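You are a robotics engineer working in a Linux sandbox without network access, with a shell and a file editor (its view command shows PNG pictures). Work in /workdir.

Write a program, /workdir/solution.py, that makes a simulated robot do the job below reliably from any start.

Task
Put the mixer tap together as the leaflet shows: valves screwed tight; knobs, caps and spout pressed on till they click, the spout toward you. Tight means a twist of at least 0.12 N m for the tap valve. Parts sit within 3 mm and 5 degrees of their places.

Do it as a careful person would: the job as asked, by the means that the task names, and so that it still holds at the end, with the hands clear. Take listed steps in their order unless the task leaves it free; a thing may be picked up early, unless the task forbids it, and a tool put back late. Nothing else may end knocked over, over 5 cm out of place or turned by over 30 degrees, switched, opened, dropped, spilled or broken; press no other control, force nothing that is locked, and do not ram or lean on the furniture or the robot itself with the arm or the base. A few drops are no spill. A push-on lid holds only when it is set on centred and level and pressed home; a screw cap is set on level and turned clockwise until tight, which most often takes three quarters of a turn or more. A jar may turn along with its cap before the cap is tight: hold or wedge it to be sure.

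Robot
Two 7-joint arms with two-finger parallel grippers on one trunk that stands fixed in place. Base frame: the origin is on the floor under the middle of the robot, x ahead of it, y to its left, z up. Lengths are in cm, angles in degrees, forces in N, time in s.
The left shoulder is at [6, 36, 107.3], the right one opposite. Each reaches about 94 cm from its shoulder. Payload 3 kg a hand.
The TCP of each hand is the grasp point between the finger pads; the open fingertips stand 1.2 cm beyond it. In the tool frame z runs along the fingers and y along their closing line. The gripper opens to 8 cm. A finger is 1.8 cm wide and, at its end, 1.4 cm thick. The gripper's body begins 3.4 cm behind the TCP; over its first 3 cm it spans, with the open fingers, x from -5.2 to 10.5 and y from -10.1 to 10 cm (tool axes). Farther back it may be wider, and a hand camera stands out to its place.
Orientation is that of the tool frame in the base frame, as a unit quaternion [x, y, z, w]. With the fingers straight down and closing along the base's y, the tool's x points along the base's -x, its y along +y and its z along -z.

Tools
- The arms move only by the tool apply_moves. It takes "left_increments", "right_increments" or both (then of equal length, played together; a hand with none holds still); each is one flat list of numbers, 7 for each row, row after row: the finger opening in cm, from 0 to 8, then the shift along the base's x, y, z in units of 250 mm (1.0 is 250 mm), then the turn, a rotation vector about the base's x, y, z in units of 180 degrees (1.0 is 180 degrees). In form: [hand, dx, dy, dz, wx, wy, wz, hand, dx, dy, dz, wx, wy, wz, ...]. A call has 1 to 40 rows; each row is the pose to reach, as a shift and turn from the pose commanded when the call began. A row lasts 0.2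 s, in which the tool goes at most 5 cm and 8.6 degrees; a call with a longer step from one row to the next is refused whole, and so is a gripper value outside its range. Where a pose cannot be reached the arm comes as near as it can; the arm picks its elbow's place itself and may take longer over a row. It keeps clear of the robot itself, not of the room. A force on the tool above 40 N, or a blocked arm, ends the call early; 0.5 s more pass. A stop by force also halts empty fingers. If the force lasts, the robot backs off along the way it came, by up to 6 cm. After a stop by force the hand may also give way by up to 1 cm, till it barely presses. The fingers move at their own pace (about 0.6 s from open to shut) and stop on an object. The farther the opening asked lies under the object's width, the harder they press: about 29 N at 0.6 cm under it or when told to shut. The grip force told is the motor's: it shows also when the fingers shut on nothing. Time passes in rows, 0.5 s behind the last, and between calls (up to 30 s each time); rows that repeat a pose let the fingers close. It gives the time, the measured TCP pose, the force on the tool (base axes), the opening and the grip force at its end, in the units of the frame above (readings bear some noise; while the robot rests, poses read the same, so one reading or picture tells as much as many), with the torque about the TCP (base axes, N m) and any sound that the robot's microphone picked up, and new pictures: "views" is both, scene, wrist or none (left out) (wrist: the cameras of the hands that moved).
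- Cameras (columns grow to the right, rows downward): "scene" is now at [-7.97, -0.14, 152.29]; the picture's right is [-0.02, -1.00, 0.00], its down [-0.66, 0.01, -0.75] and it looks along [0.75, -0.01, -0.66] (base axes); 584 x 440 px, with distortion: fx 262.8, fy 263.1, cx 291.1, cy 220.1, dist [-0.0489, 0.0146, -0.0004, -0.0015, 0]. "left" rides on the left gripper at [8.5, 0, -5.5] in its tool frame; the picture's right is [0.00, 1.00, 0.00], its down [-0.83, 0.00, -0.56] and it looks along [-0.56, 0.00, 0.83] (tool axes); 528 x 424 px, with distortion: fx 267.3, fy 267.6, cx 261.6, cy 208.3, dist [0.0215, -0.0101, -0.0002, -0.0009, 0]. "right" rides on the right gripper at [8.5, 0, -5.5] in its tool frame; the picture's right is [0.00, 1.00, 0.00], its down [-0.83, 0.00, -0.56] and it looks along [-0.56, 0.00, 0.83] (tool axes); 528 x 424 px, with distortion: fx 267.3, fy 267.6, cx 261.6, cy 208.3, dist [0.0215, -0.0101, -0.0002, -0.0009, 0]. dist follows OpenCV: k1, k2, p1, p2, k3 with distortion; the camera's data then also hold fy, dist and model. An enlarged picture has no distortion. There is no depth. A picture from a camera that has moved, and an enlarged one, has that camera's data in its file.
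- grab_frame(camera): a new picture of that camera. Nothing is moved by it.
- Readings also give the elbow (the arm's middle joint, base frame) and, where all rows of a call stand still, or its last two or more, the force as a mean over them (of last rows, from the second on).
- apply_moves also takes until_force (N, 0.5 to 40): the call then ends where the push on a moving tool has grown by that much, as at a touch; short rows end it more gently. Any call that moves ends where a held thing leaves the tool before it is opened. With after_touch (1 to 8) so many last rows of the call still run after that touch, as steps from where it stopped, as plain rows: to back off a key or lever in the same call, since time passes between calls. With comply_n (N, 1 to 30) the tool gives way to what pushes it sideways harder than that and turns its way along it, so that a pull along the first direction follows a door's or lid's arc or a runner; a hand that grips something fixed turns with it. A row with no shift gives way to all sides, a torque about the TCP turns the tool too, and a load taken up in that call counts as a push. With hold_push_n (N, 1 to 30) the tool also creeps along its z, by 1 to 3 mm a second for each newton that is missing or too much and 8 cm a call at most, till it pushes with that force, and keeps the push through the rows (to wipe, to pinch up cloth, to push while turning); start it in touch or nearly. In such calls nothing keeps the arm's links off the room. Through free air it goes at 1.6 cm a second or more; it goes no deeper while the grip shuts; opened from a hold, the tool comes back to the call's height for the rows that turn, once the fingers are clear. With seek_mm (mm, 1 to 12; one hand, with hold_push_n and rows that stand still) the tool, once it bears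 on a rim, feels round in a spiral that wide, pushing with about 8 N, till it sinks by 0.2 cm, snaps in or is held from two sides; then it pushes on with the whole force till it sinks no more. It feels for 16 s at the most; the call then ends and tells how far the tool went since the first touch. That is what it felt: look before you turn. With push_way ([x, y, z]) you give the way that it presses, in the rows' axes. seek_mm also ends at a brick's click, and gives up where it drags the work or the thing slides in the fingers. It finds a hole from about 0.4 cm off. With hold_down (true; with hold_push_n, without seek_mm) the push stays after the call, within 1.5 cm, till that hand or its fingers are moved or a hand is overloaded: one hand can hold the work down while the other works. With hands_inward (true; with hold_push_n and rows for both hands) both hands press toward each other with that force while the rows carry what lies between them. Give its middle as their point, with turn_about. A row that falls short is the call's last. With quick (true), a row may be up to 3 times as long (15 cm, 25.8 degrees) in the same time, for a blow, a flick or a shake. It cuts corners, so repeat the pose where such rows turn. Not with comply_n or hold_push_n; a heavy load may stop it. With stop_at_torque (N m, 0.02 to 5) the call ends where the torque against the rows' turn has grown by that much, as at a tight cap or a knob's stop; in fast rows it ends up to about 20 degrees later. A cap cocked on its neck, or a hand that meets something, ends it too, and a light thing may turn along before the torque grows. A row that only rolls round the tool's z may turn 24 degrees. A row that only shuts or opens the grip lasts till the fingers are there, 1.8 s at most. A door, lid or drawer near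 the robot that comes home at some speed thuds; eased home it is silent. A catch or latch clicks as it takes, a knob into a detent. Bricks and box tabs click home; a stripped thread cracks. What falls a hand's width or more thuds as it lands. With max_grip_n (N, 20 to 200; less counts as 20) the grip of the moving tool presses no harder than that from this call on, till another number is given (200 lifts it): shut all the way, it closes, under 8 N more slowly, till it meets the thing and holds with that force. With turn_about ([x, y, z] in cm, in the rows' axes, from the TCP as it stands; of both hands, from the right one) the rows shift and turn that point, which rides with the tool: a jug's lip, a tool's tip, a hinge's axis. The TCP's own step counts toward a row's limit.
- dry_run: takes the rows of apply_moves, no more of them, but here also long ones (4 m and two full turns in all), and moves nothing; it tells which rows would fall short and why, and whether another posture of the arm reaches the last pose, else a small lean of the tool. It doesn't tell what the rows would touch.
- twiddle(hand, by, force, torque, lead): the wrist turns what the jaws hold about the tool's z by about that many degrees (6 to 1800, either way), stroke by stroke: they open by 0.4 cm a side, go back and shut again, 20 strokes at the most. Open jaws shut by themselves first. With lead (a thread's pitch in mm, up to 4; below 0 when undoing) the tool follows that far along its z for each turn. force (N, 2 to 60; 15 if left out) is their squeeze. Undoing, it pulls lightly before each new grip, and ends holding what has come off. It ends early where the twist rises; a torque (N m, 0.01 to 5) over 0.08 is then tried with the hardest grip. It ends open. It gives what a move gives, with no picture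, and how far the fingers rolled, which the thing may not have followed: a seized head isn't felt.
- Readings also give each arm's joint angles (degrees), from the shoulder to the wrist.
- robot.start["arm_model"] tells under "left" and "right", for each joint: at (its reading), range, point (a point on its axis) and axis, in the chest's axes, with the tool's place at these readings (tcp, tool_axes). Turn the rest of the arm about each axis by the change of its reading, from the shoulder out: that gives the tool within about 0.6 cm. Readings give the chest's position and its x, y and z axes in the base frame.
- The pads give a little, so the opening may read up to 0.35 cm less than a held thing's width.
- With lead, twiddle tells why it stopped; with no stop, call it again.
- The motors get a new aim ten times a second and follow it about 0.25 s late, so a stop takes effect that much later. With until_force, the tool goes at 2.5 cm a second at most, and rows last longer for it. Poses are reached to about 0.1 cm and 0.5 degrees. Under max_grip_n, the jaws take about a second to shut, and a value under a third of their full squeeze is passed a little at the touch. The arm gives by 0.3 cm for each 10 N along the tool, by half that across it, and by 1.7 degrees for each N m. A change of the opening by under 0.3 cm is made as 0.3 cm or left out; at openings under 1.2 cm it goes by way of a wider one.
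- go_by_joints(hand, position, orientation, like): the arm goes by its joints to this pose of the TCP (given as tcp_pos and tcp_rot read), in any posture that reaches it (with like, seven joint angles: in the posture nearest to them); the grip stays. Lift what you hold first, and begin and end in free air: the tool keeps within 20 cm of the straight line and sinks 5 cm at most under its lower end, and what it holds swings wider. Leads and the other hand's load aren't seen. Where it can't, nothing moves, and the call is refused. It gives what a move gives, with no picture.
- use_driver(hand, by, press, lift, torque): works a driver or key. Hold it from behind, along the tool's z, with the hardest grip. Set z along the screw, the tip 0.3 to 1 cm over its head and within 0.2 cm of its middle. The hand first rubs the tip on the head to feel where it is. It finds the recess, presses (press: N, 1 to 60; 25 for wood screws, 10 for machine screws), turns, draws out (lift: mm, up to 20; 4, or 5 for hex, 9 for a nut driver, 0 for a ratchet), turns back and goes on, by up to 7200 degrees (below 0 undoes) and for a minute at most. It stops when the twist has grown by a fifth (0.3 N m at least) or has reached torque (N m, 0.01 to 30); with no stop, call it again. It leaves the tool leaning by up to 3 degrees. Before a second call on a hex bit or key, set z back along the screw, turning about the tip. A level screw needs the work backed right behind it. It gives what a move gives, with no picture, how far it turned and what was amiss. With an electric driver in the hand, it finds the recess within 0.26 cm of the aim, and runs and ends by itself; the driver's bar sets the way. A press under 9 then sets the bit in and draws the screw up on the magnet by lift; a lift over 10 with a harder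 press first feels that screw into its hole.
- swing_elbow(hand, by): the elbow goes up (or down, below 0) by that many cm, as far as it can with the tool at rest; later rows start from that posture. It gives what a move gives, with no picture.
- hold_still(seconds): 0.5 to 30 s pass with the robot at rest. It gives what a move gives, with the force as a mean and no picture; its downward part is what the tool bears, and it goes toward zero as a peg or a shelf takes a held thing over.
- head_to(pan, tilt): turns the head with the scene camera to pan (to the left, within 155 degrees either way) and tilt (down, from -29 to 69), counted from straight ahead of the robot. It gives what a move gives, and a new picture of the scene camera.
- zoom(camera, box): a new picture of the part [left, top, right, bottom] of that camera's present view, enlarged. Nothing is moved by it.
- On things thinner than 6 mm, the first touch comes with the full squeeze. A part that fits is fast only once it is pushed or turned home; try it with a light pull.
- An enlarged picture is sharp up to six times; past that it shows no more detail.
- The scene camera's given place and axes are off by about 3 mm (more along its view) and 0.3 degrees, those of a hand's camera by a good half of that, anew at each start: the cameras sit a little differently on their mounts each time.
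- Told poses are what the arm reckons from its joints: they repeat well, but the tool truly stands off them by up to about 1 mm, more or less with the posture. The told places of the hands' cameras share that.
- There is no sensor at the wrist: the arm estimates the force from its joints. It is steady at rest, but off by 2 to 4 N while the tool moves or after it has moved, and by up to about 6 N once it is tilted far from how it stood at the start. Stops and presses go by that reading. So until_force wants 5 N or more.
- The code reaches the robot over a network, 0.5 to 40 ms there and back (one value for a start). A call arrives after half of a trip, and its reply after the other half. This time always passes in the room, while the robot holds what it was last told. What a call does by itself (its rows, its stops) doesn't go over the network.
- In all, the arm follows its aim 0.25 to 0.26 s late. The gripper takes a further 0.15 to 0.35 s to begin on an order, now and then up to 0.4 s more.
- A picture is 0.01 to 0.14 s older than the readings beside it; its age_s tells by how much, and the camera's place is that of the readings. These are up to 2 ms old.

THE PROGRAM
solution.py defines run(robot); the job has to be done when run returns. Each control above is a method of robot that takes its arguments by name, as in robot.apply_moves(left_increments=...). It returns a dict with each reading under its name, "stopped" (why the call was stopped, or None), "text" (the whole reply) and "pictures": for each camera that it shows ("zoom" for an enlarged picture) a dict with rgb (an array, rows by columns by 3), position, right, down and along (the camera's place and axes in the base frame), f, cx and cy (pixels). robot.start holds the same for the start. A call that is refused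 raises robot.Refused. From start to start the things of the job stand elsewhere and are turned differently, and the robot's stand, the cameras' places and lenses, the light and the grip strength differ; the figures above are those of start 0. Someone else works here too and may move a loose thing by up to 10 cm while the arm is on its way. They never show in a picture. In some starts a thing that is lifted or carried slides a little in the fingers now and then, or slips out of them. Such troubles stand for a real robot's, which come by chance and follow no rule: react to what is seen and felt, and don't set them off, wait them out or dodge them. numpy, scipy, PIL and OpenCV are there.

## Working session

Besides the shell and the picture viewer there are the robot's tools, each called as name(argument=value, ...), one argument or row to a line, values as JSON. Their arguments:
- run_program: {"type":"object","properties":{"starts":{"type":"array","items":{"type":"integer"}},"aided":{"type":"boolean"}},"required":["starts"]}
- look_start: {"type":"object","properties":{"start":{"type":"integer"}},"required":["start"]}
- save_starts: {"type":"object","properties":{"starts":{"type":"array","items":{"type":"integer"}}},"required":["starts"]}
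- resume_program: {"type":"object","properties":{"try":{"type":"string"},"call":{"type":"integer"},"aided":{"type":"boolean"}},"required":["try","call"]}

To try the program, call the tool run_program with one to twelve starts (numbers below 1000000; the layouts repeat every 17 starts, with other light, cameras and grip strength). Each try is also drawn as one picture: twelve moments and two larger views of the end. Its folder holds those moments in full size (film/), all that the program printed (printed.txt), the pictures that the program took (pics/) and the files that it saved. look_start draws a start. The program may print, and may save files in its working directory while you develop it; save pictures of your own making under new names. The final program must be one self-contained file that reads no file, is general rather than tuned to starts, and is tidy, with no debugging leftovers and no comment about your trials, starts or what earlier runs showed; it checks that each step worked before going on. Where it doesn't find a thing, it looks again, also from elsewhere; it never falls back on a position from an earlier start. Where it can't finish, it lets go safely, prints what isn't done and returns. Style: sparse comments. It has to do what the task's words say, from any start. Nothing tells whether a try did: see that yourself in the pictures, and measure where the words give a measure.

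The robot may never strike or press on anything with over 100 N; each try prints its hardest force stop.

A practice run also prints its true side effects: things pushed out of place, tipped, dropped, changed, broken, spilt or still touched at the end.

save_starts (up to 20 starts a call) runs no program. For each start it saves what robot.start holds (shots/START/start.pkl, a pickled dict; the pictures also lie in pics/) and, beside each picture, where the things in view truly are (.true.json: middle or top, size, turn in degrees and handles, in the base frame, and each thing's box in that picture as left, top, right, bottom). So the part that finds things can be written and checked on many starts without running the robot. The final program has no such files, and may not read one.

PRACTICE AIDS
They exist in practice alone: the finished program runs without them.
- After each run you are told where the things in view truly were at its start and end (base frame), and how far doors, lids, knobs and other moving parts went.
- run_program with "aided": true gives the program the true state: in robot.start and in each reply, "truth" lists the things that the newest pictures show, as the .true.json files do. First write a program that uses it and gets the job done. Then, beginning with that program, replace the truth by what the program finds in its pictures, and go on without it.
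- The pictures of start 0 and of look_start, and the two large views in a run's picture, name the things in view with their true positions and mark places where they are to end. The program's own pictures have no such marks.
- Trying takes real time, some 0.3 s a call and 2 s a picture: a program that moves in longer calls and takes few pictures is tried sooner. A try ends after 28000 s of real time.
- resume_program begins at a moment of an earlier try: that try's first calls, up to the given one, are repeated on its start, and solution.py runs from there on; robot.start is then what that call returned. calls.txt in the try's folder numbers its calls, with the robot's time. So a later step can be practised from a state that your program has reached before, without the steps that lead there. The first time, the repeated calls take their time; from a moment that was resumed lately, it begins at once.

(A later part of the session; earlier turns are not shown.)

```bash
cd /workdir && cat src/40_hand.py src/50_grips.py
```

```text
# ---------------------------------------------------------------- hands

DOWN, HIGH = np.diag([-1.0, 1.0, -1.0]), 110.0
CAMERA = Pose([8.5, 0, -5.5], unit(np.array([[0, 1, 0], [-0.827, 0, -0.562], [-0.562, 0, 0.827]])).T)


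class Trouble(Exception):
    """A step didn't work out."""


def pad_edges(opening):
    """The edges of the finger pads that the hand's camera sees."""
    pieces = []
    for side in (-1, 1):
        for a, b in (((0.87, 0.93, -0.5), (0.87, 0.93, 0.6)), ((0.87, 1.405, -0.5), (0.87, 1.405, 0.6)),
                     ((-0.87, 0.1, -0.59), (-0.87, 0.7, -0.59)), ((0.87, 0.1, -0.583), (0.87, 0.8, -0.583)),
                     ((0.75, 0.1, 1.02), (0.75, 1.1, 1.02))):
            pieces.append(segment(*((np.array([a, b]) + opening / 2 * Y) * [1, side, 1]), 0.07))
    return joined(pieces)


def zoom_box(pic, camera, point, half):
    """The part of a camera's plain picture that spans half cm around the point."""
    rows, cols = pic["rgb"].shape[:2]
    v = camera.local(point)
    depth = max(v[2], 1.0)
    size = np.clip(pic["f"] * half / depth / rows, 1 / 12, 0.5) * np.array([cols, rows])
    middle = np.clip(pic["f"] * v[:2] / depth + [pic["cx"], pic["cy"]], size, [cols, rows] - size)
    return [float(c) for c in np.concatenate([middle - size, middle + size])]


def rows_through(poses, step):
    """Poses no more than a row apart along straight lines through the given ones."""
    rows = []
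    for a, b in zip(poses, poses[1:]):
        w = rotvec(b.r @ a.r.T)
        count = int(np.ceil(max(1, norm(b.p - a.p) / step, norm(w) / 7.6)))
        rows += [Pose(a.p + s * (b.p - a.p), from_rotvec(s * w) @ a.r) for s in np.arange(1, count + 1) / count]
    return rows


class Hand:
    def __init__(self, robot, readings, name):
        self.robot, self.readings, self.name = robot, readings, name
        self.arm = Arm(robot.start, name)
        self.lens = robot.start["pictures"][name]
        self.mount = CAMERA
        self.grip = min(8.0, self.opening)
        self.load = None
        self.least_opening = self.height_error = 0.0
        self.clicked = self.cramped = self.dropped = False

    def reading(self, key):
        return np.array(self.readings[f"{self.name}_{key}"], float)

    @property
    def pose(self):
        rot = Rotation.from_quat(self.reading("tcp_rot")).as_matrix()
        return Pose(self.reading("tcp_pos") - self.height_error * Z, rot)

    @property
    def joints(self):
        return self.reading("joint angles")

    @property
    def opening(self):
        return float(self.reading("opening"))

    def call(self, control, **arguments):
        reply = getattr(self.robot, control)(**arguments)
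        self.readings.update(reply)
        if reply["stopped"] and "as was asked" not in reply["stopped"] or "heard" in reply["text"]: note("event", self.name, control, reply["stopped"], brief(reply), self.pose.p, self.opening)
        self.clicked |= bool(re.search(r"heard:.*(snap|click)", reply["text"]))
        self.dropped |= "left the tool" in reply["text"]
        return reply

    def take_on(self, thing, held):
        """Notes what the jaws have closed on, and its pose in the tool's axes."""
        self.load, self.dropped, thing.held = thing, False, held
        self.least_opening = 0.25 if thing.rough else max(0.25, self.opening - 0.55)

    def play(self, poses, **options):
        """Runs through the poses, one to a row."""
        while True:
            start, rows = self.pose, []
            for pose in poses[:40]:
                w = rotvec(pose.r @ start.r.T)
                if norm(w) > 150:
                    break
                rows.append([self.grip, *((pose.p - start.p) / 25), *(w / 180)])
            poses = poses[len(rows):]
            reply = self.call("apply_moves", **{f"{self.name}_increments": [float(v) for r in rows for v in r]},
                              **options)
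            if reply["stopped"] or not poses:
                return reply

    def line(self, goal, step=4.0, hold=1, **options):
        return self.play(rows_through([self.pose, goal], step) + [goal] * hold, **options)

    def jaws(self, opening, **options):
        self.grip = float(np.clip(opening, 0, 8))
        return self.call("apply_moves", **{f"{self.name}_increments": [self.grip, 0, 0, 0, 0, 0, 0] * 3}, **options)

    def shut(self, width):
        """Closes gently down to a width, then with the whole grip."""
        openings = np.arange(self.opening - 0.5, width, -0.5)
        if len(openings) > 2:
            rows = [v for opening in openings for v in (float(opening), 0, 0, 0, 0, 0, 0)]
            self.call("apply_moves", **{f"{self.name}_increments": rows})
        self.jaws(0)
        self.jaws(0)

    def descend(self, goal, force, step=2.0):
        """Goes straight down on the goal, unless it meets something."""
        drop = self.pose.p[2] - goal.p[2]
        heights = np.linspace(drop, 0, int(np.ceil(max(drop, 0.01) / step)) + 1)[1:]
        return self.play([goal + h * Z for h in (*heights, 0)], until_force=force)

    def land(self, goal):
        """Goes down on the goal, slowly at the end, and eases off if the fingertips rest on something."""
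        rows = [goal + h * Z for h in (2, 1, 0.5, 0.25, 0.1, 0, 0)]
        if not self.play(rows, until_force=12)["stopped"] and self.pose.p[2] > goal.p[2] + 0.09:
            self.line(self.pose + (self.pose.p[2] - goal.p[2]) * Z)

    def route(self, goal, posture):
        """An odd number of poses that sweep round the shoulder from the hand to the goal."""
        start, shoulder = self.pose, self.arm.shoulder
        roll = self.arm.roll_between(self.joints, posture)
        lean = rotvec(swing(start.axis, goal.axis))
        roll += wrap(twist(start.r, goal.r) - roll)
        ends = np.array([[bearing(p - shoulder), norm((p - shoulder)[:2]), p[2]] for p in (start.p, goal.p)])
        length = np.hypot(np.radians(np.ptp(ends[:, 0])) * ends[:, 1].max(), np.ptp(ends[:, 1]))
        rows = int(np.ceil(max(1, length / self.stride, np.hypot(roll, norm(lean)) / 7.4)))
        sweep = []
        for s in np.linspace(0, 1, 2 * rows + 1):
            way, radius, height = ends[0] + s * (ends[1] - ends[0])
            rot = from_rotvec(s * lean) @ start.r @ turn(Z, s * roll)
            sweep.append(Pose([*(shoulder + radius * heading(way))[:2], height], rot))
        return sweep

    @property
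    def stride(self):
        return 3.0 if self.load else 3.9

    def skin(self):
        skin = Gripper(max(self.opening, self.grip)).skin()
        return skin if self.load is None else np.vstack([skin, self.load.held.apply(self.load.kind.skin[::3])])

    def rate(self, poses, opening, relief, hover=6.0, arm_only=False):
        """The cost of each tool pose in room, strain and turning; infinite out of reach."""
        pos, rot = np.array([p.p for p in poses]), np.array([p.r for p in poses])
        cost = np.full(len(poses), np.inf)
        near = np.flatnonzero(self.arm.overreach(pos, rot) < 0.5)
        if len(near):
            q, reached = self.arm.solve(pos[near], rot[near])
            near, q = near[reached], q[reached]
        if len(near):
            high, reached = self.arm.solve(pos[near] + hover * Z, rot[near], q)
            near, q, high = near[reached], q[reached], high[reached]
        if len(near):
            spare = np.minimum(np.minimum(q, high) - self.arm.low, self.arm.high - np.maximum(q, high))
            strain = (np.maximum(0, 1 - spare / 14) ** 2) @ [4, 4, 4, 3, 4, 4, 6] + (q[:, 2] / 30) ** 2
            turning = np.abs(q[:, 6] - self.joints[6]) / 300
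            room = self.arm.room(q, relief)
            if not arm_only:
                room = np.minimum(room, relief.room(pos[near], rot[near], Gripper(opening).skin()))
            cost[near] = strain + turning + cramp(room)
        return cost

    def plot(self, goal, relief):
        """The lowest sweep to the goal that clears the relief, and the postures along it."""
        posture, reached = self.arm.solve(goal.p[None], goal.r[None])
        if not reached[0]:
            raise Trouble(f"out of the {self.name} arm's reach")
        sweep = self.route(goal, posture[0])
        levels = (min if self.load else max)(goal.p[2], self.pose.p[2]) + np.array([0, 2, 4, 6, 8, 11, 14, 19, 25])
        guess, options = np.linspace(self.joints, posture[0], len(sweep)).repeat(len(levels), 0), []
        for drawn_in in (False, True):
            poses = [self.arm.within_reach(Pose([*s.p[:2], level], s.r), level if drawn_in else s.p[2])
                     for s in sweep for level in levels]
            pos, rot = np.array([p.p for p in poses]), np.array([p.r for p in poses])
            q = self.arm.solve(pos, rot, guess)[0]
            room = np.minimum(relief.room(pos, rot, self.skin()), self.arm.room(q, relief)).reshape(len(sweep), -1)
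            lowest = np.argmax(room >= np.minimum(room.max(1, keepdims=True), 1.5 if len(sweep) > 3 else 0.5), axis=1)
            chosen = [i * len(levels) + lowest[max(i - 2, 0):i + 3].max() for i in range(0, len(sweep), 2)]
            options.append((room[1:-1].max(1).min(), [poses[i] for i in chosen], q[chosen]))
            if options[-1][0] >= 1:
                break
        room, poses, q = max(options, key=lambda option: option[0])
        if room <= 0:
            raise Trouble(f"no free way for the {self.name} hand")
        return poses, q

    def follow(self, sweep, goal):
        rows = rows_through([self.pose, self.pose, *sweep, goal, goal], self.stride + 0.3)
        reply = self.play(rows)
        if reply["stopped"] or not self.at(goal, 1):
            note("travel", brief(reply), self.pose.p - goal.p, self.joints)
            if not (self.load and reply["stopped"]):
                last = np.argmin([norm(row.p - self.pose.p) + norm(row.r - self.pose.r) * 20 for row in rows])
                self.play(rows_through([self.pose, *rows[last::-1]], 4.2))
            self.cramped = not reply["stopped"]
            raise Trouble(f"the {self.name} hand didn't get there")

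    def fly(self, goal, relief):
        """Goes by the joints, high over everything, to above the goal. This also puts the elbow back up."""
        ends = [self.arm.within_reach(Pose([*p.p[:2], max(p.p[2], HIGH)], p.r), HIGH - 3) for p in (self.pose, goal)]
        if not self.at(ends[0], 3):
            self.play(rows_through([self.pose, *self.plot(ends[0], relief)[0], ends[0]], 4.2))
        posture, reached = self.arm.solve(ends[1].p[None], ends[1].r[None])
        q = np.linspace(self.joints, posture[0], 30)
        pos, rot = self.arm.forward(q)[:2]
        room = min(relief.room(pos, rot, self.skin()).min(), self.arm.room(q, relief).min())
        note("fly", self.name, reached[0], room, self.joints.round(), posture[0].round())
        if reached[0] and room >= 2:
            if abs(self.opening - self.grip) > 0.5 and not self.load:
                self.jaws(self.grip)
            with contextlib.suppress(self.robot.Refused):
                self.call("go_by_joints", hand=self.name, position=ends[1].p.tolist(),
                          orientation=Rotation.from_matrix(ends[1].r).as_quat().tolist(), like=posture[0].tolist())
                self.cramped = False
                note("flown", self.joints.round())

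    def travel(self, goal, relief):
        """Goes to the goal. A sweep with the upper arm upright would twist the shoulder, so it goes by the joints."""
        sweep, q = self.plot(goal, relief)
        twisted = abs(self.joints[2] - self.arm.solve(self.pose.p[None], self.pose.r[None])[0][0, 2])
        singular = np.abs(q[:, 1]).min() < 10 < np.ptp(q[:, 0] + q[:, 2])
        if self.cramped or twisted > (50 if self.load else 20) or singular and not self.load:
            self.fly(goal, relief)
            sweep, q = self.plot(goal, relief)
        self.follow(sweep, goal)

    def at(self, goal, within):
        return norm(self.pose.p - goal.p) < within and norm(rotvec(self.pose.r @ goal.r.T)) < 3

    def press(self):
        """Pushes straight down, harder and harder; tells whether a part clicked."""
        for force in (18, 26, 30):
            if not self.clicked:
                reply = self.line(self.pose, hold=11, hold_push_n=force, push_way=[0, 0, -1], comply_n=4)
                note("press", force, brief(reply), self.pose.p, self.reading("wrist_force"))
        return self.clicked

    def look(self, point, half):
        tool = self.pose
        camera = tool @ self.mount
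        reply = self.robot.zoom(camera=self.name, box=zoom_box(self.lens, camera, point, half))
        view = View(reply["pictures"]["zoom"])
        view.pos, view.axes = camera.p, camera.r.T
        view.screens = [(tool, Gripper(self.opening))]
        return view

    def calibrate(self):
        """Finds how the camera sits on its mount from the pads, which it sees at two openings."""
        shots = []
        for opening, sides in ((7.0, (-1, 1)), (2.0, (0,))):
            self.jaws(opening)
            self.jaws(opening)
            for side in sides:
                view = self.look(self.pose.apply([0.1, side * (opening / 2 + 0.6), 0.15]), 1.5 if side else 2.2)
                view.pos, view.axes = CAMERA.p, CAMERA.r.T
                pts, tangents = pad_edges(self.opening)
                shown = view.inside(view.project(pts))
                shots.append((view, pts[shown], tangents[shown]))
        shifts = grid(0.6, 0.6, 0.6, step=0.04)
        votes = sum(view.support(pts[::3], tangents[::3], 5, shifts).sum(1) for view, pts, tangents in shots)
        x = np.concatenate([shifts[np.argmax(votes)], np.zeros(3)])
        items = [(view, lambda y, p=pts, t=tangents: (Pose(y[:3], from_rotvec(y[3:])).apply(p), t))
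                 for view, pts, tangents in shots]
        for reach in (12, 8, 5, 3, 3, 2):
            x = polish(items, x, [1, 1, 1, 0.2, 0.01, 0.2], reach)
        self.mount = Pose(x[:3], from_rotvec(x[3:])).inverse() @ CAMERA
        note("mount", self.name, x, pics=[(v, m(x)[0]) for v, m in items])
# ---------------------------------------------------------------- grips

PAD = np.array([0, 0, 0.3])
TIPS = np.array([[-0.85, 0, 1.2], [0.85, 0, 1.2]])


class Grip:
    """The tool's pose in a part's axes. A rough grip is only good for setting the part down elsewhere."""

    def __init__(self, kind, pose, cost=0.0, rough=False):
        self.pose, self.cost, self.rough = pose, cost, rough
        pts = pose.local(kind.skin)
        between = (np.abs(pts - PAD)[:, ::2] < 0.9).all(1)
        self.width = 2 * np.abs(pts[between, 1]).max(initial=0)
        self.wide = self.width + 1.3
        self.tilt = angle(pose.axis, -Z)


def centred(kind, held):
    """A part's pose in the tool's axes once the pads have squared it up."""
    height = (PAD - held.p) @ held.axis
    axis, y = unit(held.axis * [1, 0, 1]), Y * (1 if held.r[1, 1] >= 0 else -1)
    foot = (held.p + height * held.axis) * [1, 0, 1] - height * axis
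    if kind is SPOUT and abs(held.r[1, 1]) < 0.95:
        return Pose(foot, swing(held.axis, axis) @ held.r)
    return Pose(foot, np.column_stack([np.cross(y, axis), y, axis]))


def grip_at(point, rot, anchor=PAD):
    return Pose(point - rot @ anchor, rot)


def from_above(tips, tilt):
    """The tool's pose over the origin with the lowest edge of its fingertips at a height."""
    rot = turn(Y, tilt) @ DOWN
    corner = np.array([-0.8 * np.sign(tilt), 0, 1.2])
    anchor = np.array([-0.45 * np.clip(tilt / 20, -1, 1), 0, 0.75])
    return grip_at((tips + (rot @ (anchor - corner))[2]) * Z, rot, anchor)


def end_grips(kind, base, tips):
    tilts = (0,) if kind is VALVE else (0, 6, -6, 12, -12, 20, -20, 27, 34, 41)
    return [Grip(kind, base @ from_above(tips, t), (abs(t) / (7 if kind.soft else 14)) ** 1.5) for t in tilts]


def spout_grips():
    shape, grips = SPOUT.shape, []
    arch = shape.rise * Z + shape.bend * (X - turn(Y, 32) @ X)
    for tilt, flip in itertools.product((0, 8, -8, 16, -16, 25, -25), (0, 180)):
        grips.append(Grip(SPOUT, grip_at(arch, turn(Y, tilt) @ turn(Z, flip) @ DOWN), abs(tilt) / 12 + 8 * bool(flip)))
    for height, tilt, flip in itertools.product((6, 8), (45, 60, 80), (0, 180)):
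        grips.append(Grip(SPOUT, grip_at(height * Z, turn(Y, -tilt) @ turn(Z, flip) @ DOWN), 2))
    return grips


@functools.cache
def top_grips(kind):
    """Grips on a part that stands the right way up."""
    grips = spout_grips() if kind is SPOUT else end_grips(kind, Pose(0 * Z), kind.tips)
    return [g for g in grips if palm_gap(g.pose, kind.skin) > 0.3]


def side_grips(kind, pose):
    """Grips across a part that lies on its side. The insert goes straight in from these; others change hands."""
    floor, grips = pose.apply(kind.skin)[:, 2].min() + 0.13, []
    leans = (-10, -20, -30, -40) if kind is INSERT else (0, 9, 18, 30, 42)
    for hold, flip, lean in itertools.product(kind.holds, (0, 180), leans):
        rot = turn(Z, bearing(pose.r[2])) @ turn(Y, 90 + lean) @ turn(Z, flip) @ DOWN
        tool = grip_at((hold + max(lean, 0) / 55) * Z, rot, 0.5 * Z)
        steep, lowest = -(pose @ tool).axis[2], (pose @ tool).apply(TIPS)[:, 2].min()
        if steep > 0.7:
            back = max(floor - lowest, 0) / steep
            grips.append(Grip(kind, tool + -back * tool.axis, abs(lean) / (5 if kind is VALVE else 15) + 4 * back))
    return grips


def on_side(kind, pose):
    return abs(pose.axis[2]) < 0.94 and kind.shape is not O_RING


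def resting(kind, pose):
    """The same pose; a turned part on its side gets its y level and its x upward."""
    if kind is SPOUT or not on_side(kind, pose):
        return pose
    y = unit(np.cross(pose.axis, Z))
    return Pose(pose.p, np.column_stack([np.cross(y, pose.axis), y, pose.axis]))


def grips_on(kind, pose):
    if on_side(kind, pose):
        return side_grips(kind, pose)
    top = kind.shape.top
    return top_grips(kind) if pose.axis[2] > 0 else end_grips(kind, Pose(top * Z, turn(Y, 180)), max(0.15, top - 2.2))


def upright(pose):
    return angle(pose.axis, Z) < 20


def spins(kind, pose):
    """The turns about a part's axis under which one grip can be had."""
    if kind is SPOUT or on_side(kind, pose):
        return [Pose(0 * Z)]
    return [Pose(0 * Z, turn(Z, a)) for a in range(0, 360, 15)]


def hand_gap(first, second):
    """The room between two hands that hold a part with these grips, open or shut."""
    gaps = []
    for slack in (0, 1.3):
        pts = first.pose.local(second.pose.apply(Gripper(second.width + slack).skin()))
        fingers, palm = pts[:-len(PALM_SKIN)], pts[-len(PALM_SKIN):]
        boxes = Gripper(first.width + slack).fingers
        gaps += [box_gap(Gripper.PALM + Gripper.WRIST, pts), box_gap(boxes, palm), 8 * box_gap(boxes, fingers)]
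    return min(gaps)
```

```bash
cd /workdir && cat src/60_bench.py src/70_plan.py
```

```text
# ---------------------------------------------------------------- the bench

# A part's post, and its foot's height over the post's shoulder: clear of all, the lowest and the highest at
# which it is let go, and in the end.
Step = namedtuple("Step", "kind post clear low high home")

STEPS = [Step(INSERT, 0, 0.3, -0.6, -0.1, -4.0), Step(COLLAR, 0, 0.3, -4.0, -2.4, -4.2),
         *(Step(JUMPER, side, 0.3, -1.0, -0.3, -1.2) for side in (1, -1)),
         *(Step(SEAL, side, 1.7, 0.33, 0.6, 0) for side in (1, -1)), Step(RING, 0, 0.3, 0.1, 0.6, 0),
         *(Step(VALVE, side, 1.7, -0.1, 0.35, -0.3) for side in (1, -1)),
         *(Step(SHROUD, side, 4.2, -1.65, -0.8, -1.75) for side in (1, -1)),
         *(Step(KNOB, side, 4.2, 2.6, 3.05, 2.65) for side in (1, -1)),
         Step(RED_CAP, 1, 5.75, 5.25, 5.58, 5.2), Step(BLUE_CAP, -1, 5.75, 5.25, 5.58, 5.2),
         Step(SPOUT, 0, 0.4, -1.65, -1.2, -1.72)]


def slab(length, width, top, corner=0.0):
    pts = grid(length, width, 0, step=0.25)
    beyond = np.maximum(np.abs(pts[:, :2]) - [length - corner, width - corner], 0)
    return pts[np.linalg.norm(beyond, axis=1) <= corner + 0.01] + top * Z


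POSTS = {1: SIDE_POST, 0: CENTRE_POST, -1: SIDE_POST}
TAP_SKIN = np.vstack([slab(4.75, 11.5, BOARD), slab(2.5, 10.25, BODY, 2.5)])
RACK_SKIN = np.vstack([slab(11, 4.5, RACK) - 7.6 * X, slab(7, 0.5, RIDGE) - 10 * X, slab(2.25, 2.25, SOCKET, 2.25)])


class Thing:
    """A part, which is held, fitted by a step, or else loose. Its pose is None while it isn't known."""

    def __init__(self, kind):
        self.kind = kind
        self.pose = self.held = self.step = None
        self.rough = self.sighted = False
        self.misses = 0

    @property
    def loose(self):
        return self.held is None and self.step is None

    @property
    def middle(self):
        return self.pose.apply(self.kind.middle)


class Bench:
    """What is known to stand on the table."""

    def __init__(self, tap):
        self.tap, self.table = tap, tap.p[2]
        self.things = [Thing(kind) for kind in KIT]
        self.rack = None
        self.clutter = Relief(self.table)
        self.spots, self.places = (tap.apply(grid(23, 45, 0, step=step)) for step in (0.39, 2))

    def post(self, side):
        return self.tap @ Pose(seat(side))

    def goal(self, step, height):
        """A part's pose on its post; the spout's outlet points to the side of the dots."""
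        return self.post(step.post) @ Pose(height * Z, turn(Z, 180))

    def standing(self, without=None):
        return [t for t in self.things if t is not without and t.held is None and t.pose is not None]

    def missing(self):
        return [t for t in self.things if t.loose and t.pose is None]

    def stack(self, side):
        return [t for t in self.things if t.step and t.step.post == side]

    def points(self, without=None, post=None):
        pts = [self.tap.apply(TAP_SKIN)] + [self.post(s).apply(POSTS[s].skin()) for s in POSTS if s != post]
        pts += [t.pose.apply(t.kind.skin) for t in self.standing(without) if t not in self.stack(post)]
        return np.vstack(pts + ([self.rack.apply(RACK_SKIN)] if self.rack else []))

    def relief(self, without=None, post=None):
        relief = Relief(self.table)
        relief.heights[:] = self.clutter.heights
        relief.add(self.points(without, post))
        return relief

    def screens(self, point, without=None):
        """The things that may hide what lies at the point."""
        near = [t for t in self.standing(without) if norm((t.middle - point)[:2]) < 12]
        return [(self.tap, TAP)] + [(t.pose, t.kind.shape) for t in near]

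    def release_height(self, step, grip):
        """How low the part can be brought before the hand meets what is on the post."""
        shoulder = self.post(step.post).p[2]
        rims = np.vstack([POSTS[step.post].profile] +
                         [t.kind.shape.profile + [0, t.pose.p[2] - shoulder] for t in self.stack(step.post)])
        pts = grip.pose.apply(Gripper(1.3 if step.kind.soft else grip.width).skin())
        over = np.linalg.norm(pts[:, None, :2], axis=2) < rims[:, 0] + 0.15
        margin = np.where(np.arange(len(pts)) < len(pts) - len(PALM_SKIN), 0.06, 0.4)
        return max(step.low, ((rims[:, 1] - (pts[:, 2] - margin)[:, None])[over]).max(initial=-99))

    def levels(self):
        """Spots on the table, and on the tops that a falling part may come to rest on."""
        board = grid(4.3, 11, 0, step=0.39)
        tops = [board[np.abs(board[:, 0]) > 2.7] + BOARD * Z, grid(2, 9, 0, step=0.39) + BODY * Z]
        rack = [self.rack.apply(grid(11, 4.3, 0, step=0.39) + [-7.6, 0, RACK])] if self.rack else []
        return [self.spots] + [self.tap.apply(top) for top in tops] + rack

    def sightings(self, view, fallen):
        """Places at which the view may show missing things, as (merit, kind, pose), the best first."""
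        view.screens.append((self.tap, TAP))
        kinds = dict.fromkeys(t.kind for t in self.missing())
        found = [(merit, kind, pose) for kind in kinds for merit, pose in find_parts(view, kind, self.levels(), fallen)]
        return sorted(found, key=lambda f: -f[0])

    def claimant(self, kind, pose):
        """The missing thing that a part at this pose would be, unless another is known to be there."""
        for thing in self.standing():
            apart = 3.4 if thing.kind.colour == kind.colour == "grey" and SPOUT not in (kind, thing.kind) else 1.4
            if norm(thing.middle - pose.apply(kind.middle)) < apart:
                return None
        return next((t for t in self.missing() if t.kind is kind), None)

    def align_rack(self):
        """The spout stands at one end of the rack and points away from the rings."""
        spout = self.things[-1]
        if spout.loose and spout.pose and upright(spout.pose) and spout.pose.p[2] < self.table + 2:
            rings = [t.pose.p for t in self.standing() if t.kind.shape is O_RING and t.loose
                     and t.pose.p[2] > self.table + 1.8 and norm((t.pose.p - spout.pose.p)[:2]) < 17]
            way = spout.pose.p - np.mean(rings, 0) if rings else spout.pose.r[:, 0]
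            self.rack = Pose([*spout.pose.p[:2], self.table], turn(Z, bearing(way)))
            if angle(spout.pose.r[:, 0], self.rack.r[:, 0]) > 20:
                spout.pose = self.rack @ Pose(SOCKET_FLOOR * Z, turn(Y, 2))
            for ring in [t for t in self.things if t.kind.shape is O_RING and self.on_rack(t)]:
                ring.pose = Pose(ring.pose.p, swing(Z, ring.pose.axis) @ self.rack.r)

    def on_rack(self, thing):
        if not (self.rack and thing.loose and thing.pose):
            return False
        x, y, z = self.rack.local(thing.pose.p)
        return -19 < x < 4 and abs(y) < 2 and z > 1 and upright(thing.pose) and thing.kind in (SEAL, RING, SPOUT)

    def over_ridge(self, thing, tool):
        """Whether jaws that close on a racked ring reach over the ridge that it lies on."""
        return (thing.kind.shape is O_RING and self.on_rack(thing)
                and abs(tool.r[:, 1] @ self.rack.r[:, 0]) > (0.12 if thing.kind.soft else 0.6))

    def shift_rack(self, shift):
        for thing in [t for t in self.things if self.on_rack(t)]:
            thing.pose += shift
        self.rack += shift

    def free_spots(self, without, count):
        """Bare places on the table between the robot and the tap, where a part may be set down."""
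        relief = self.relief(without)
        spots = self.tap.apply(grid(15, 30, 0, step=1.5))
        gaps = relief.gap(spots[:, None] + np.vstack([circle(2), circle(4, 20)]) + 0.1 * Z)
        cost = np.maximum(np.hypot(spots[:, 0], np.abs(spots[:, 1]) + 36), 70) + 8 * (3 - gaps)
        chosen = []
        for spot in spots[np.argsort(cost)][np.sort(cost) < 110]:
            if len(chosen) < count and all(norm(spot - other) > 7 for other in chosen):
                chosen.append(spot)
        return chosen
# ---------------------------------------------------------------- planning

Way = namedtuple("Way", "cost action hand grip tool")
HOVER, RELAY, HAND_OVER, HOPELESS = 6.0, 8.0, 12.0, 90.0


def cheapest(ways):
    return min(ways, key=lambda way: way.cost, default=Way(np.inf, None, None, None, None))


class Planner:
    """Chooses the hands, grips and detours that bring one thing to its place."""

    def __init__(self, bench, hands, step, thing):
        self.bench, self.hands, self.step, self.thing, self.kind = bench, hands, step, thing, step.kind
        self.here, self.there = bench.relief(thing), bench.relief(thing, step.post)
        self.fits, self.spared = {}, {}

    def ways(self, action, hand, grip, poses, relief, hover=HOVER):
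        """For each pose of the part the best way to have it there with this grip."""
        turns = spins(self.kind, poses[0])
        tools = [pose @ spin @ grip.pose for pose in poses for spin in turns]
        cost = hand.rate(tools, grip.wide, relief, hover)
        if poses[0] is self.thing.pose:
            cost += [8 * self.bench.over_ridge(self.thing, tool) for tool in tools]
        eyes = np.array([tool.apply(CAMERA.p) + hover * Z for tool in tools])
        aims = np.repeat([pose.apply(self.kind.middle) for pose in poses], len(turns), axis=0)
        sights = aims[:, None] + np.linspace(0.2, 0.8, 15)[:, None] * (eyes - aims)[:, None]
        cost = (cost + 6 * (relief.gap(sights) < 0.5)).reshape(len(poses), -1)
        return [Way(row.min(), action, hand, grip, tools[i * len(turns) + row.argmin()]) for i, row in enumerate(cost)]

    def direct(self, hand, grip):
        if (hand, grip) not in self.fits:
            height, way = self.bench.release_height(self.step, grip), cheapest([])
            if height <= self.step.high and grip.tilt <= {VALVE: 8, SPOUT: 85, INSERT: 85}.get(self.kind, 50):
                goal = self.bench.goal(self.step, height)
                way = self.ways("fit", hand, grip, [goal], self.there, self.step.clear + 2.5 - height)[0]
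            self.fits[hand, grip] = way._replace(cost=way.cost + grip.cost)
        return self.fits[hand, grip]

    def handed(self, hand, grip):
        other, ways = self.hands[hand is self.hands[0]], []
        for second in top_grips(self.kind):
            cost = HAND_OVER + self.direct(other, second).cost
            for a in (0,) if self.kind is SPOUT else (0, 90, 180, 270) if cost < HOPELESS else ():
                spun = Grip(self.kind, Pose(0 * Z, turn(Z, a)) @ second.pose)
                gap = hand_gap(grip, spun)
                if gap > 0.1:
                    ways.append(Way(cost + cramp(gap), "hand over", other, spun, None))
        return cheapest(ways)

    def finish(self, hand, grip):
        if grip.rough:
            return cheapest([])
        way = self.direct(hand, grip)
        return way if way.cost < HAND_OVER else cheapest([way, self.handed(hand, grip)])

    def takes(self, poses):
        """For each pose, all ways to pick the part up there."""
        columns = [self.ways("pick", hand, grip, poses, self.here)
                   for hand in self.hands for grip in grips_on(self.kind, poses[0])]
        return [[way._replace(cost=way.cost + way.grip.cost) for way in row if way.cost < HOPELESS]
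                for row in zip(*columns)]

    def awkward(self, hand, tries):
        """Cost, tool pose and opening for rows of heading, tilt, roll, shifts along x and y, and depth."""
        kind, pose = self.kind, self.thing.pose
        skin = pose.apply(kind.skin[::5])
        floor, height = skin[:, 2].min(), np.ptp(skin[:, 2])
        lowest, highest = (kind.tips, max(kind.tips, height - 0.6)) if upright(pose) else (0.15, 0.3)
        if kind.shape is O_RING:
            lowest, highest = 0.06, max(0.06, height / 2 - 0.1)
        tools, penalties = [], []
        for way, tilt, roll, ahead, side, share in tries:
            askew = 90 if abs(pose.axis[2]) > 0.94 else angle(heading(way + 90), pose.axis * [1, 1, 0])
            askew = min(askew, 180 - askew)
            centre = pose.apply(kind.middle if askew < 15 or kind is not VALVE else 1.4 * Z)
            tool = from_above(lowest + share * (highest - lowest), tilt)
            ahead *= 0.45 if abs(tilt) < 15 or ahead * tilt < 0 else 0.15
            side *= (3.6 - kind.shape.radius) * (upright(pose) and height < 1.5 * kind.shape.radius)
            tools.append(Pose([*centre[:2], floor], turn(Z, way)) @
                         (about(tool, tool.p, turn(X, roll)) + [ahead, side, 0]))
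            penalties.append(abs(tilt) / 14 + abs(roll) / 2.5 + 8 * abs(ahead) + 2.5 * abs(side) +
                             1.5 * share * (highest - lowest) +
                             np.interp(askew, [10, 16, 44, 52, 90], [6, 200, 200, 5, 0]))
        pos, rot = np.array([t.p for t in tools]), np.array([t.r for t in tools])
        local = (skin - pos[:, None]) @ rot
        between = (np.abs(local[..., 0]) < 1.6) & (local[..., 2] < 1.8)
        openings = 2 * np.where(between, np.abs(local[..., 1]), 0).max(1) + 0.8
        room = np.concatenate([self.here.room(pos[k], rot[k], FINE_SKIN + openings[k, None, None] / 2 * FINE_SPREAD)
                               for k in np.array_split(np.arange(len(pos)), len(pos) // 30)])
        beyond = np.maximum(hand.arm.overreach(pos, rot), 0) + np.maximum(openings - 8, 0)
        return cramp(room) + penalties + 100 * beyond, tools, openings

    def wedged(self, hand):
        """Searches at random for a way to a part that the usual grips can't get at."""
        if norm((self.thing.middle - hand.arm.shoulder)[:2]) > 92 or self.kind is SPOUT:
            return cheapest([])
        random = np.random.default_rng(0)
        low, high = np.array([[-20, -50, -12, -1, -1, 0], [380, 50, 12, 1, 1, 1]])
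        tries = random.uniform(low, high, (900, 6))
        for spread in (0.1, 0.07, 0.05, 0.04, 0.03, 0.02, 0.01, 0):
            cost, tools, openings = self.awkward(hand, tries)
            best = np.argsort(cost)[:80]
            if spread < 0.06:
                cost[best] += np.minimum(hand.rate([tools[i] for i in best], 0, self.here, arm_only=True), 150)
                best = best[np.argsort(cost[best])]
            tries = np.repeat(tries[best[:20]], 15, axis=0)
            noise = spread * random.normal(size=tries.shape) * (np.arange(len(tries)) % 15 > 0)[:, None]
            tries = np.clip(tries + noise * (high - low) * [0.5, 1, 2, 3, 2, 2], low, high)
        tool, rough = tools[best[0]], not upright(self.thing.pose)
        held = tool.inverse() @ self.thing.pose
        grip = Grip(self.kind, (held if rough else centred(self.kind, held)).inverse(), 4, rough)
        grip.wide = openings[best[0]]
        note("wedged", hand.name, cost[best[0]], tries[0], openings[best[0]])
        return Way(cost[best[0]] + grip.cost, "pick", hand, grip, tool)

    def picks(self):
        ways = self.takes([self.thing.pose])[0]
        if cheapest(ways).cost > 14:
            ways += [self.wedged(hand) for hand in self.hands]
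        return sorted((way for way in ways if way.cost < HOPELESS), key=lambda way: way.cost)

    def spares(self, rest):
        """Poses in which the part may be set down on the way, and the cost from each of them on."""
        if self.kind is SPOUT:
            poses = [self.bench.goal(self.step, -1.56) @ Pose(0 * Z, turn(Z, a)) for a in range(0, 360, 30)]
        else:
            poses = [resting(self.kind, r) + spot for spot in self.bench.free_spots(self.thing, 10)
                     for r in turned(rest, 45)]
        return poses, [min((way.cost + self.finish(way.hand, way.grip).cost for way in row), default=np.inf)
                       for row in (self.takes(poses) if poses else [])]

    def relayed(self, hand, grip):
        rest = self.kind.usual_rest
        if abs(grip.tilt - angle(rest.axis, Z)) > 50 or grip.rough:
            rest = self.kind.rest_near(angle(self.thing.pose.axis, Z))
        if rest not in self.spared:
            self.spared[rest] = self.spares(rest)
        poses, costs = self.spared[rest]
        if not poses:
            return cheapest([])
        lowest = (poses[0] @ grip.pose).apply(Gripper(grip.wide).skin()[:-len(PALM_SKIN)])[:, 2].min()
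        lift = max(0, self.bench.table + 0.03 - lowest) * Z
        ways = self.ways("set down", hand, grip, [pose + lift for pose in poses], self.here)
        return cheapest(way._replace(cost=way.cost + RELAY + cost) for way, cost in zip(ways, costs))

    def needless(self, cost):
        return cost < RELAY + 4 + HAND_OVER * (not upright(self.thing.pose))

    def onward(self, hand, grip):
        """What to do next with the part in this hand."""
        way = self.finish(hand, grip)
        return way if self.needless(way.cost) else cheapest([way, self.relayed(hand, grip)])

    def begin(self, follows=None):
        """How to pick the part up, with the cost of all that follows."""
        best, picks = cheapest([]), self.picks()
        for follow in follows or (self.finish, self.relayed):
            for way in picks:
                if way.cost < best.cost:
                    best = cheapest([best, way._replace(cost=way.cost + follow(way.hand, way.grip).cost)])
            if self.needless(best.cost):
                break
        return best

    def astride(self, middle, direction):
        """The best way to have the open jaws on either side of a ring, closing along a direction."""
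        ways = []
        for hand, grip in itertools.product(self.hands, top_grips(self.kind)):
            offsets = np.array([0, 15, -15, 30, -30] * 2)
            tools = [Pose(middle, turn(Z, bearing(direction) + a)) @ grip.pose for a in offsets + np.repeat([90, -90], 5)]
            cost = hand.rate(tools, grip.wide, self.there) + np.abs(offsets) / 5 + grip.cost
            ways.append(Way(cost.min(), "nudge", hand, grip, tools[cost.argmin()]))
        return cheapest(ways)

    def meetings(self, giver, way):
        """Poses of the giving hand, low over bare table, at which the other can take the part; the best first."""
        held, taker = giver.load.held, way.hand
        heights = (20, 26) if self.kind is SPOUT else (12, 17, 22)
        tries = list(itertools.product(self.bench.free_spots(self.thing, 5), heights, (60, 90, 120, -60, -90, -120),
                                       (-85, -60, -45, 45, 60, 85), (0,) if self.kind is VALVE else (0, 45, -45, 90)))
        tools = [Pose(spot + height * Z, turn(Z, yaw) @ turn(Y, tilt) @ DOWN @ turn(Z, roll))
                 for spot, height, yaw, tilt, roll in tries]
        takes = [tool @ held @ way.grip.pose for tool in tools]
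        cost = giver.rate(tools, giver.opening + 2, self.here, 0) + taker.rate(takes, way.grip.wide, self.here, 0)
        order = [i for i in np.argsort(cost)[:60] if cost[i] < HOPELESS]
        if not order:
            return []
        links = [hand.arm.links(hand.arm.solve(np.array([poses[i].p for i in order]),
                                               np.array([poses[i].r for i in order]))[0])
                 for hand, poses in ((giver, tools), (taker, takes))]
        apart = np.linalg.norm(links[0][:, :, None] - links[1][:, None], axis=3).min((1, 2))
        cost = cost[order] + 2 * np.maximum(28 - apart, 0) + [tools[i].p[2] / 10 for i in order]
        return [tools[order[i]] for i in np.argsort(cost)]
```

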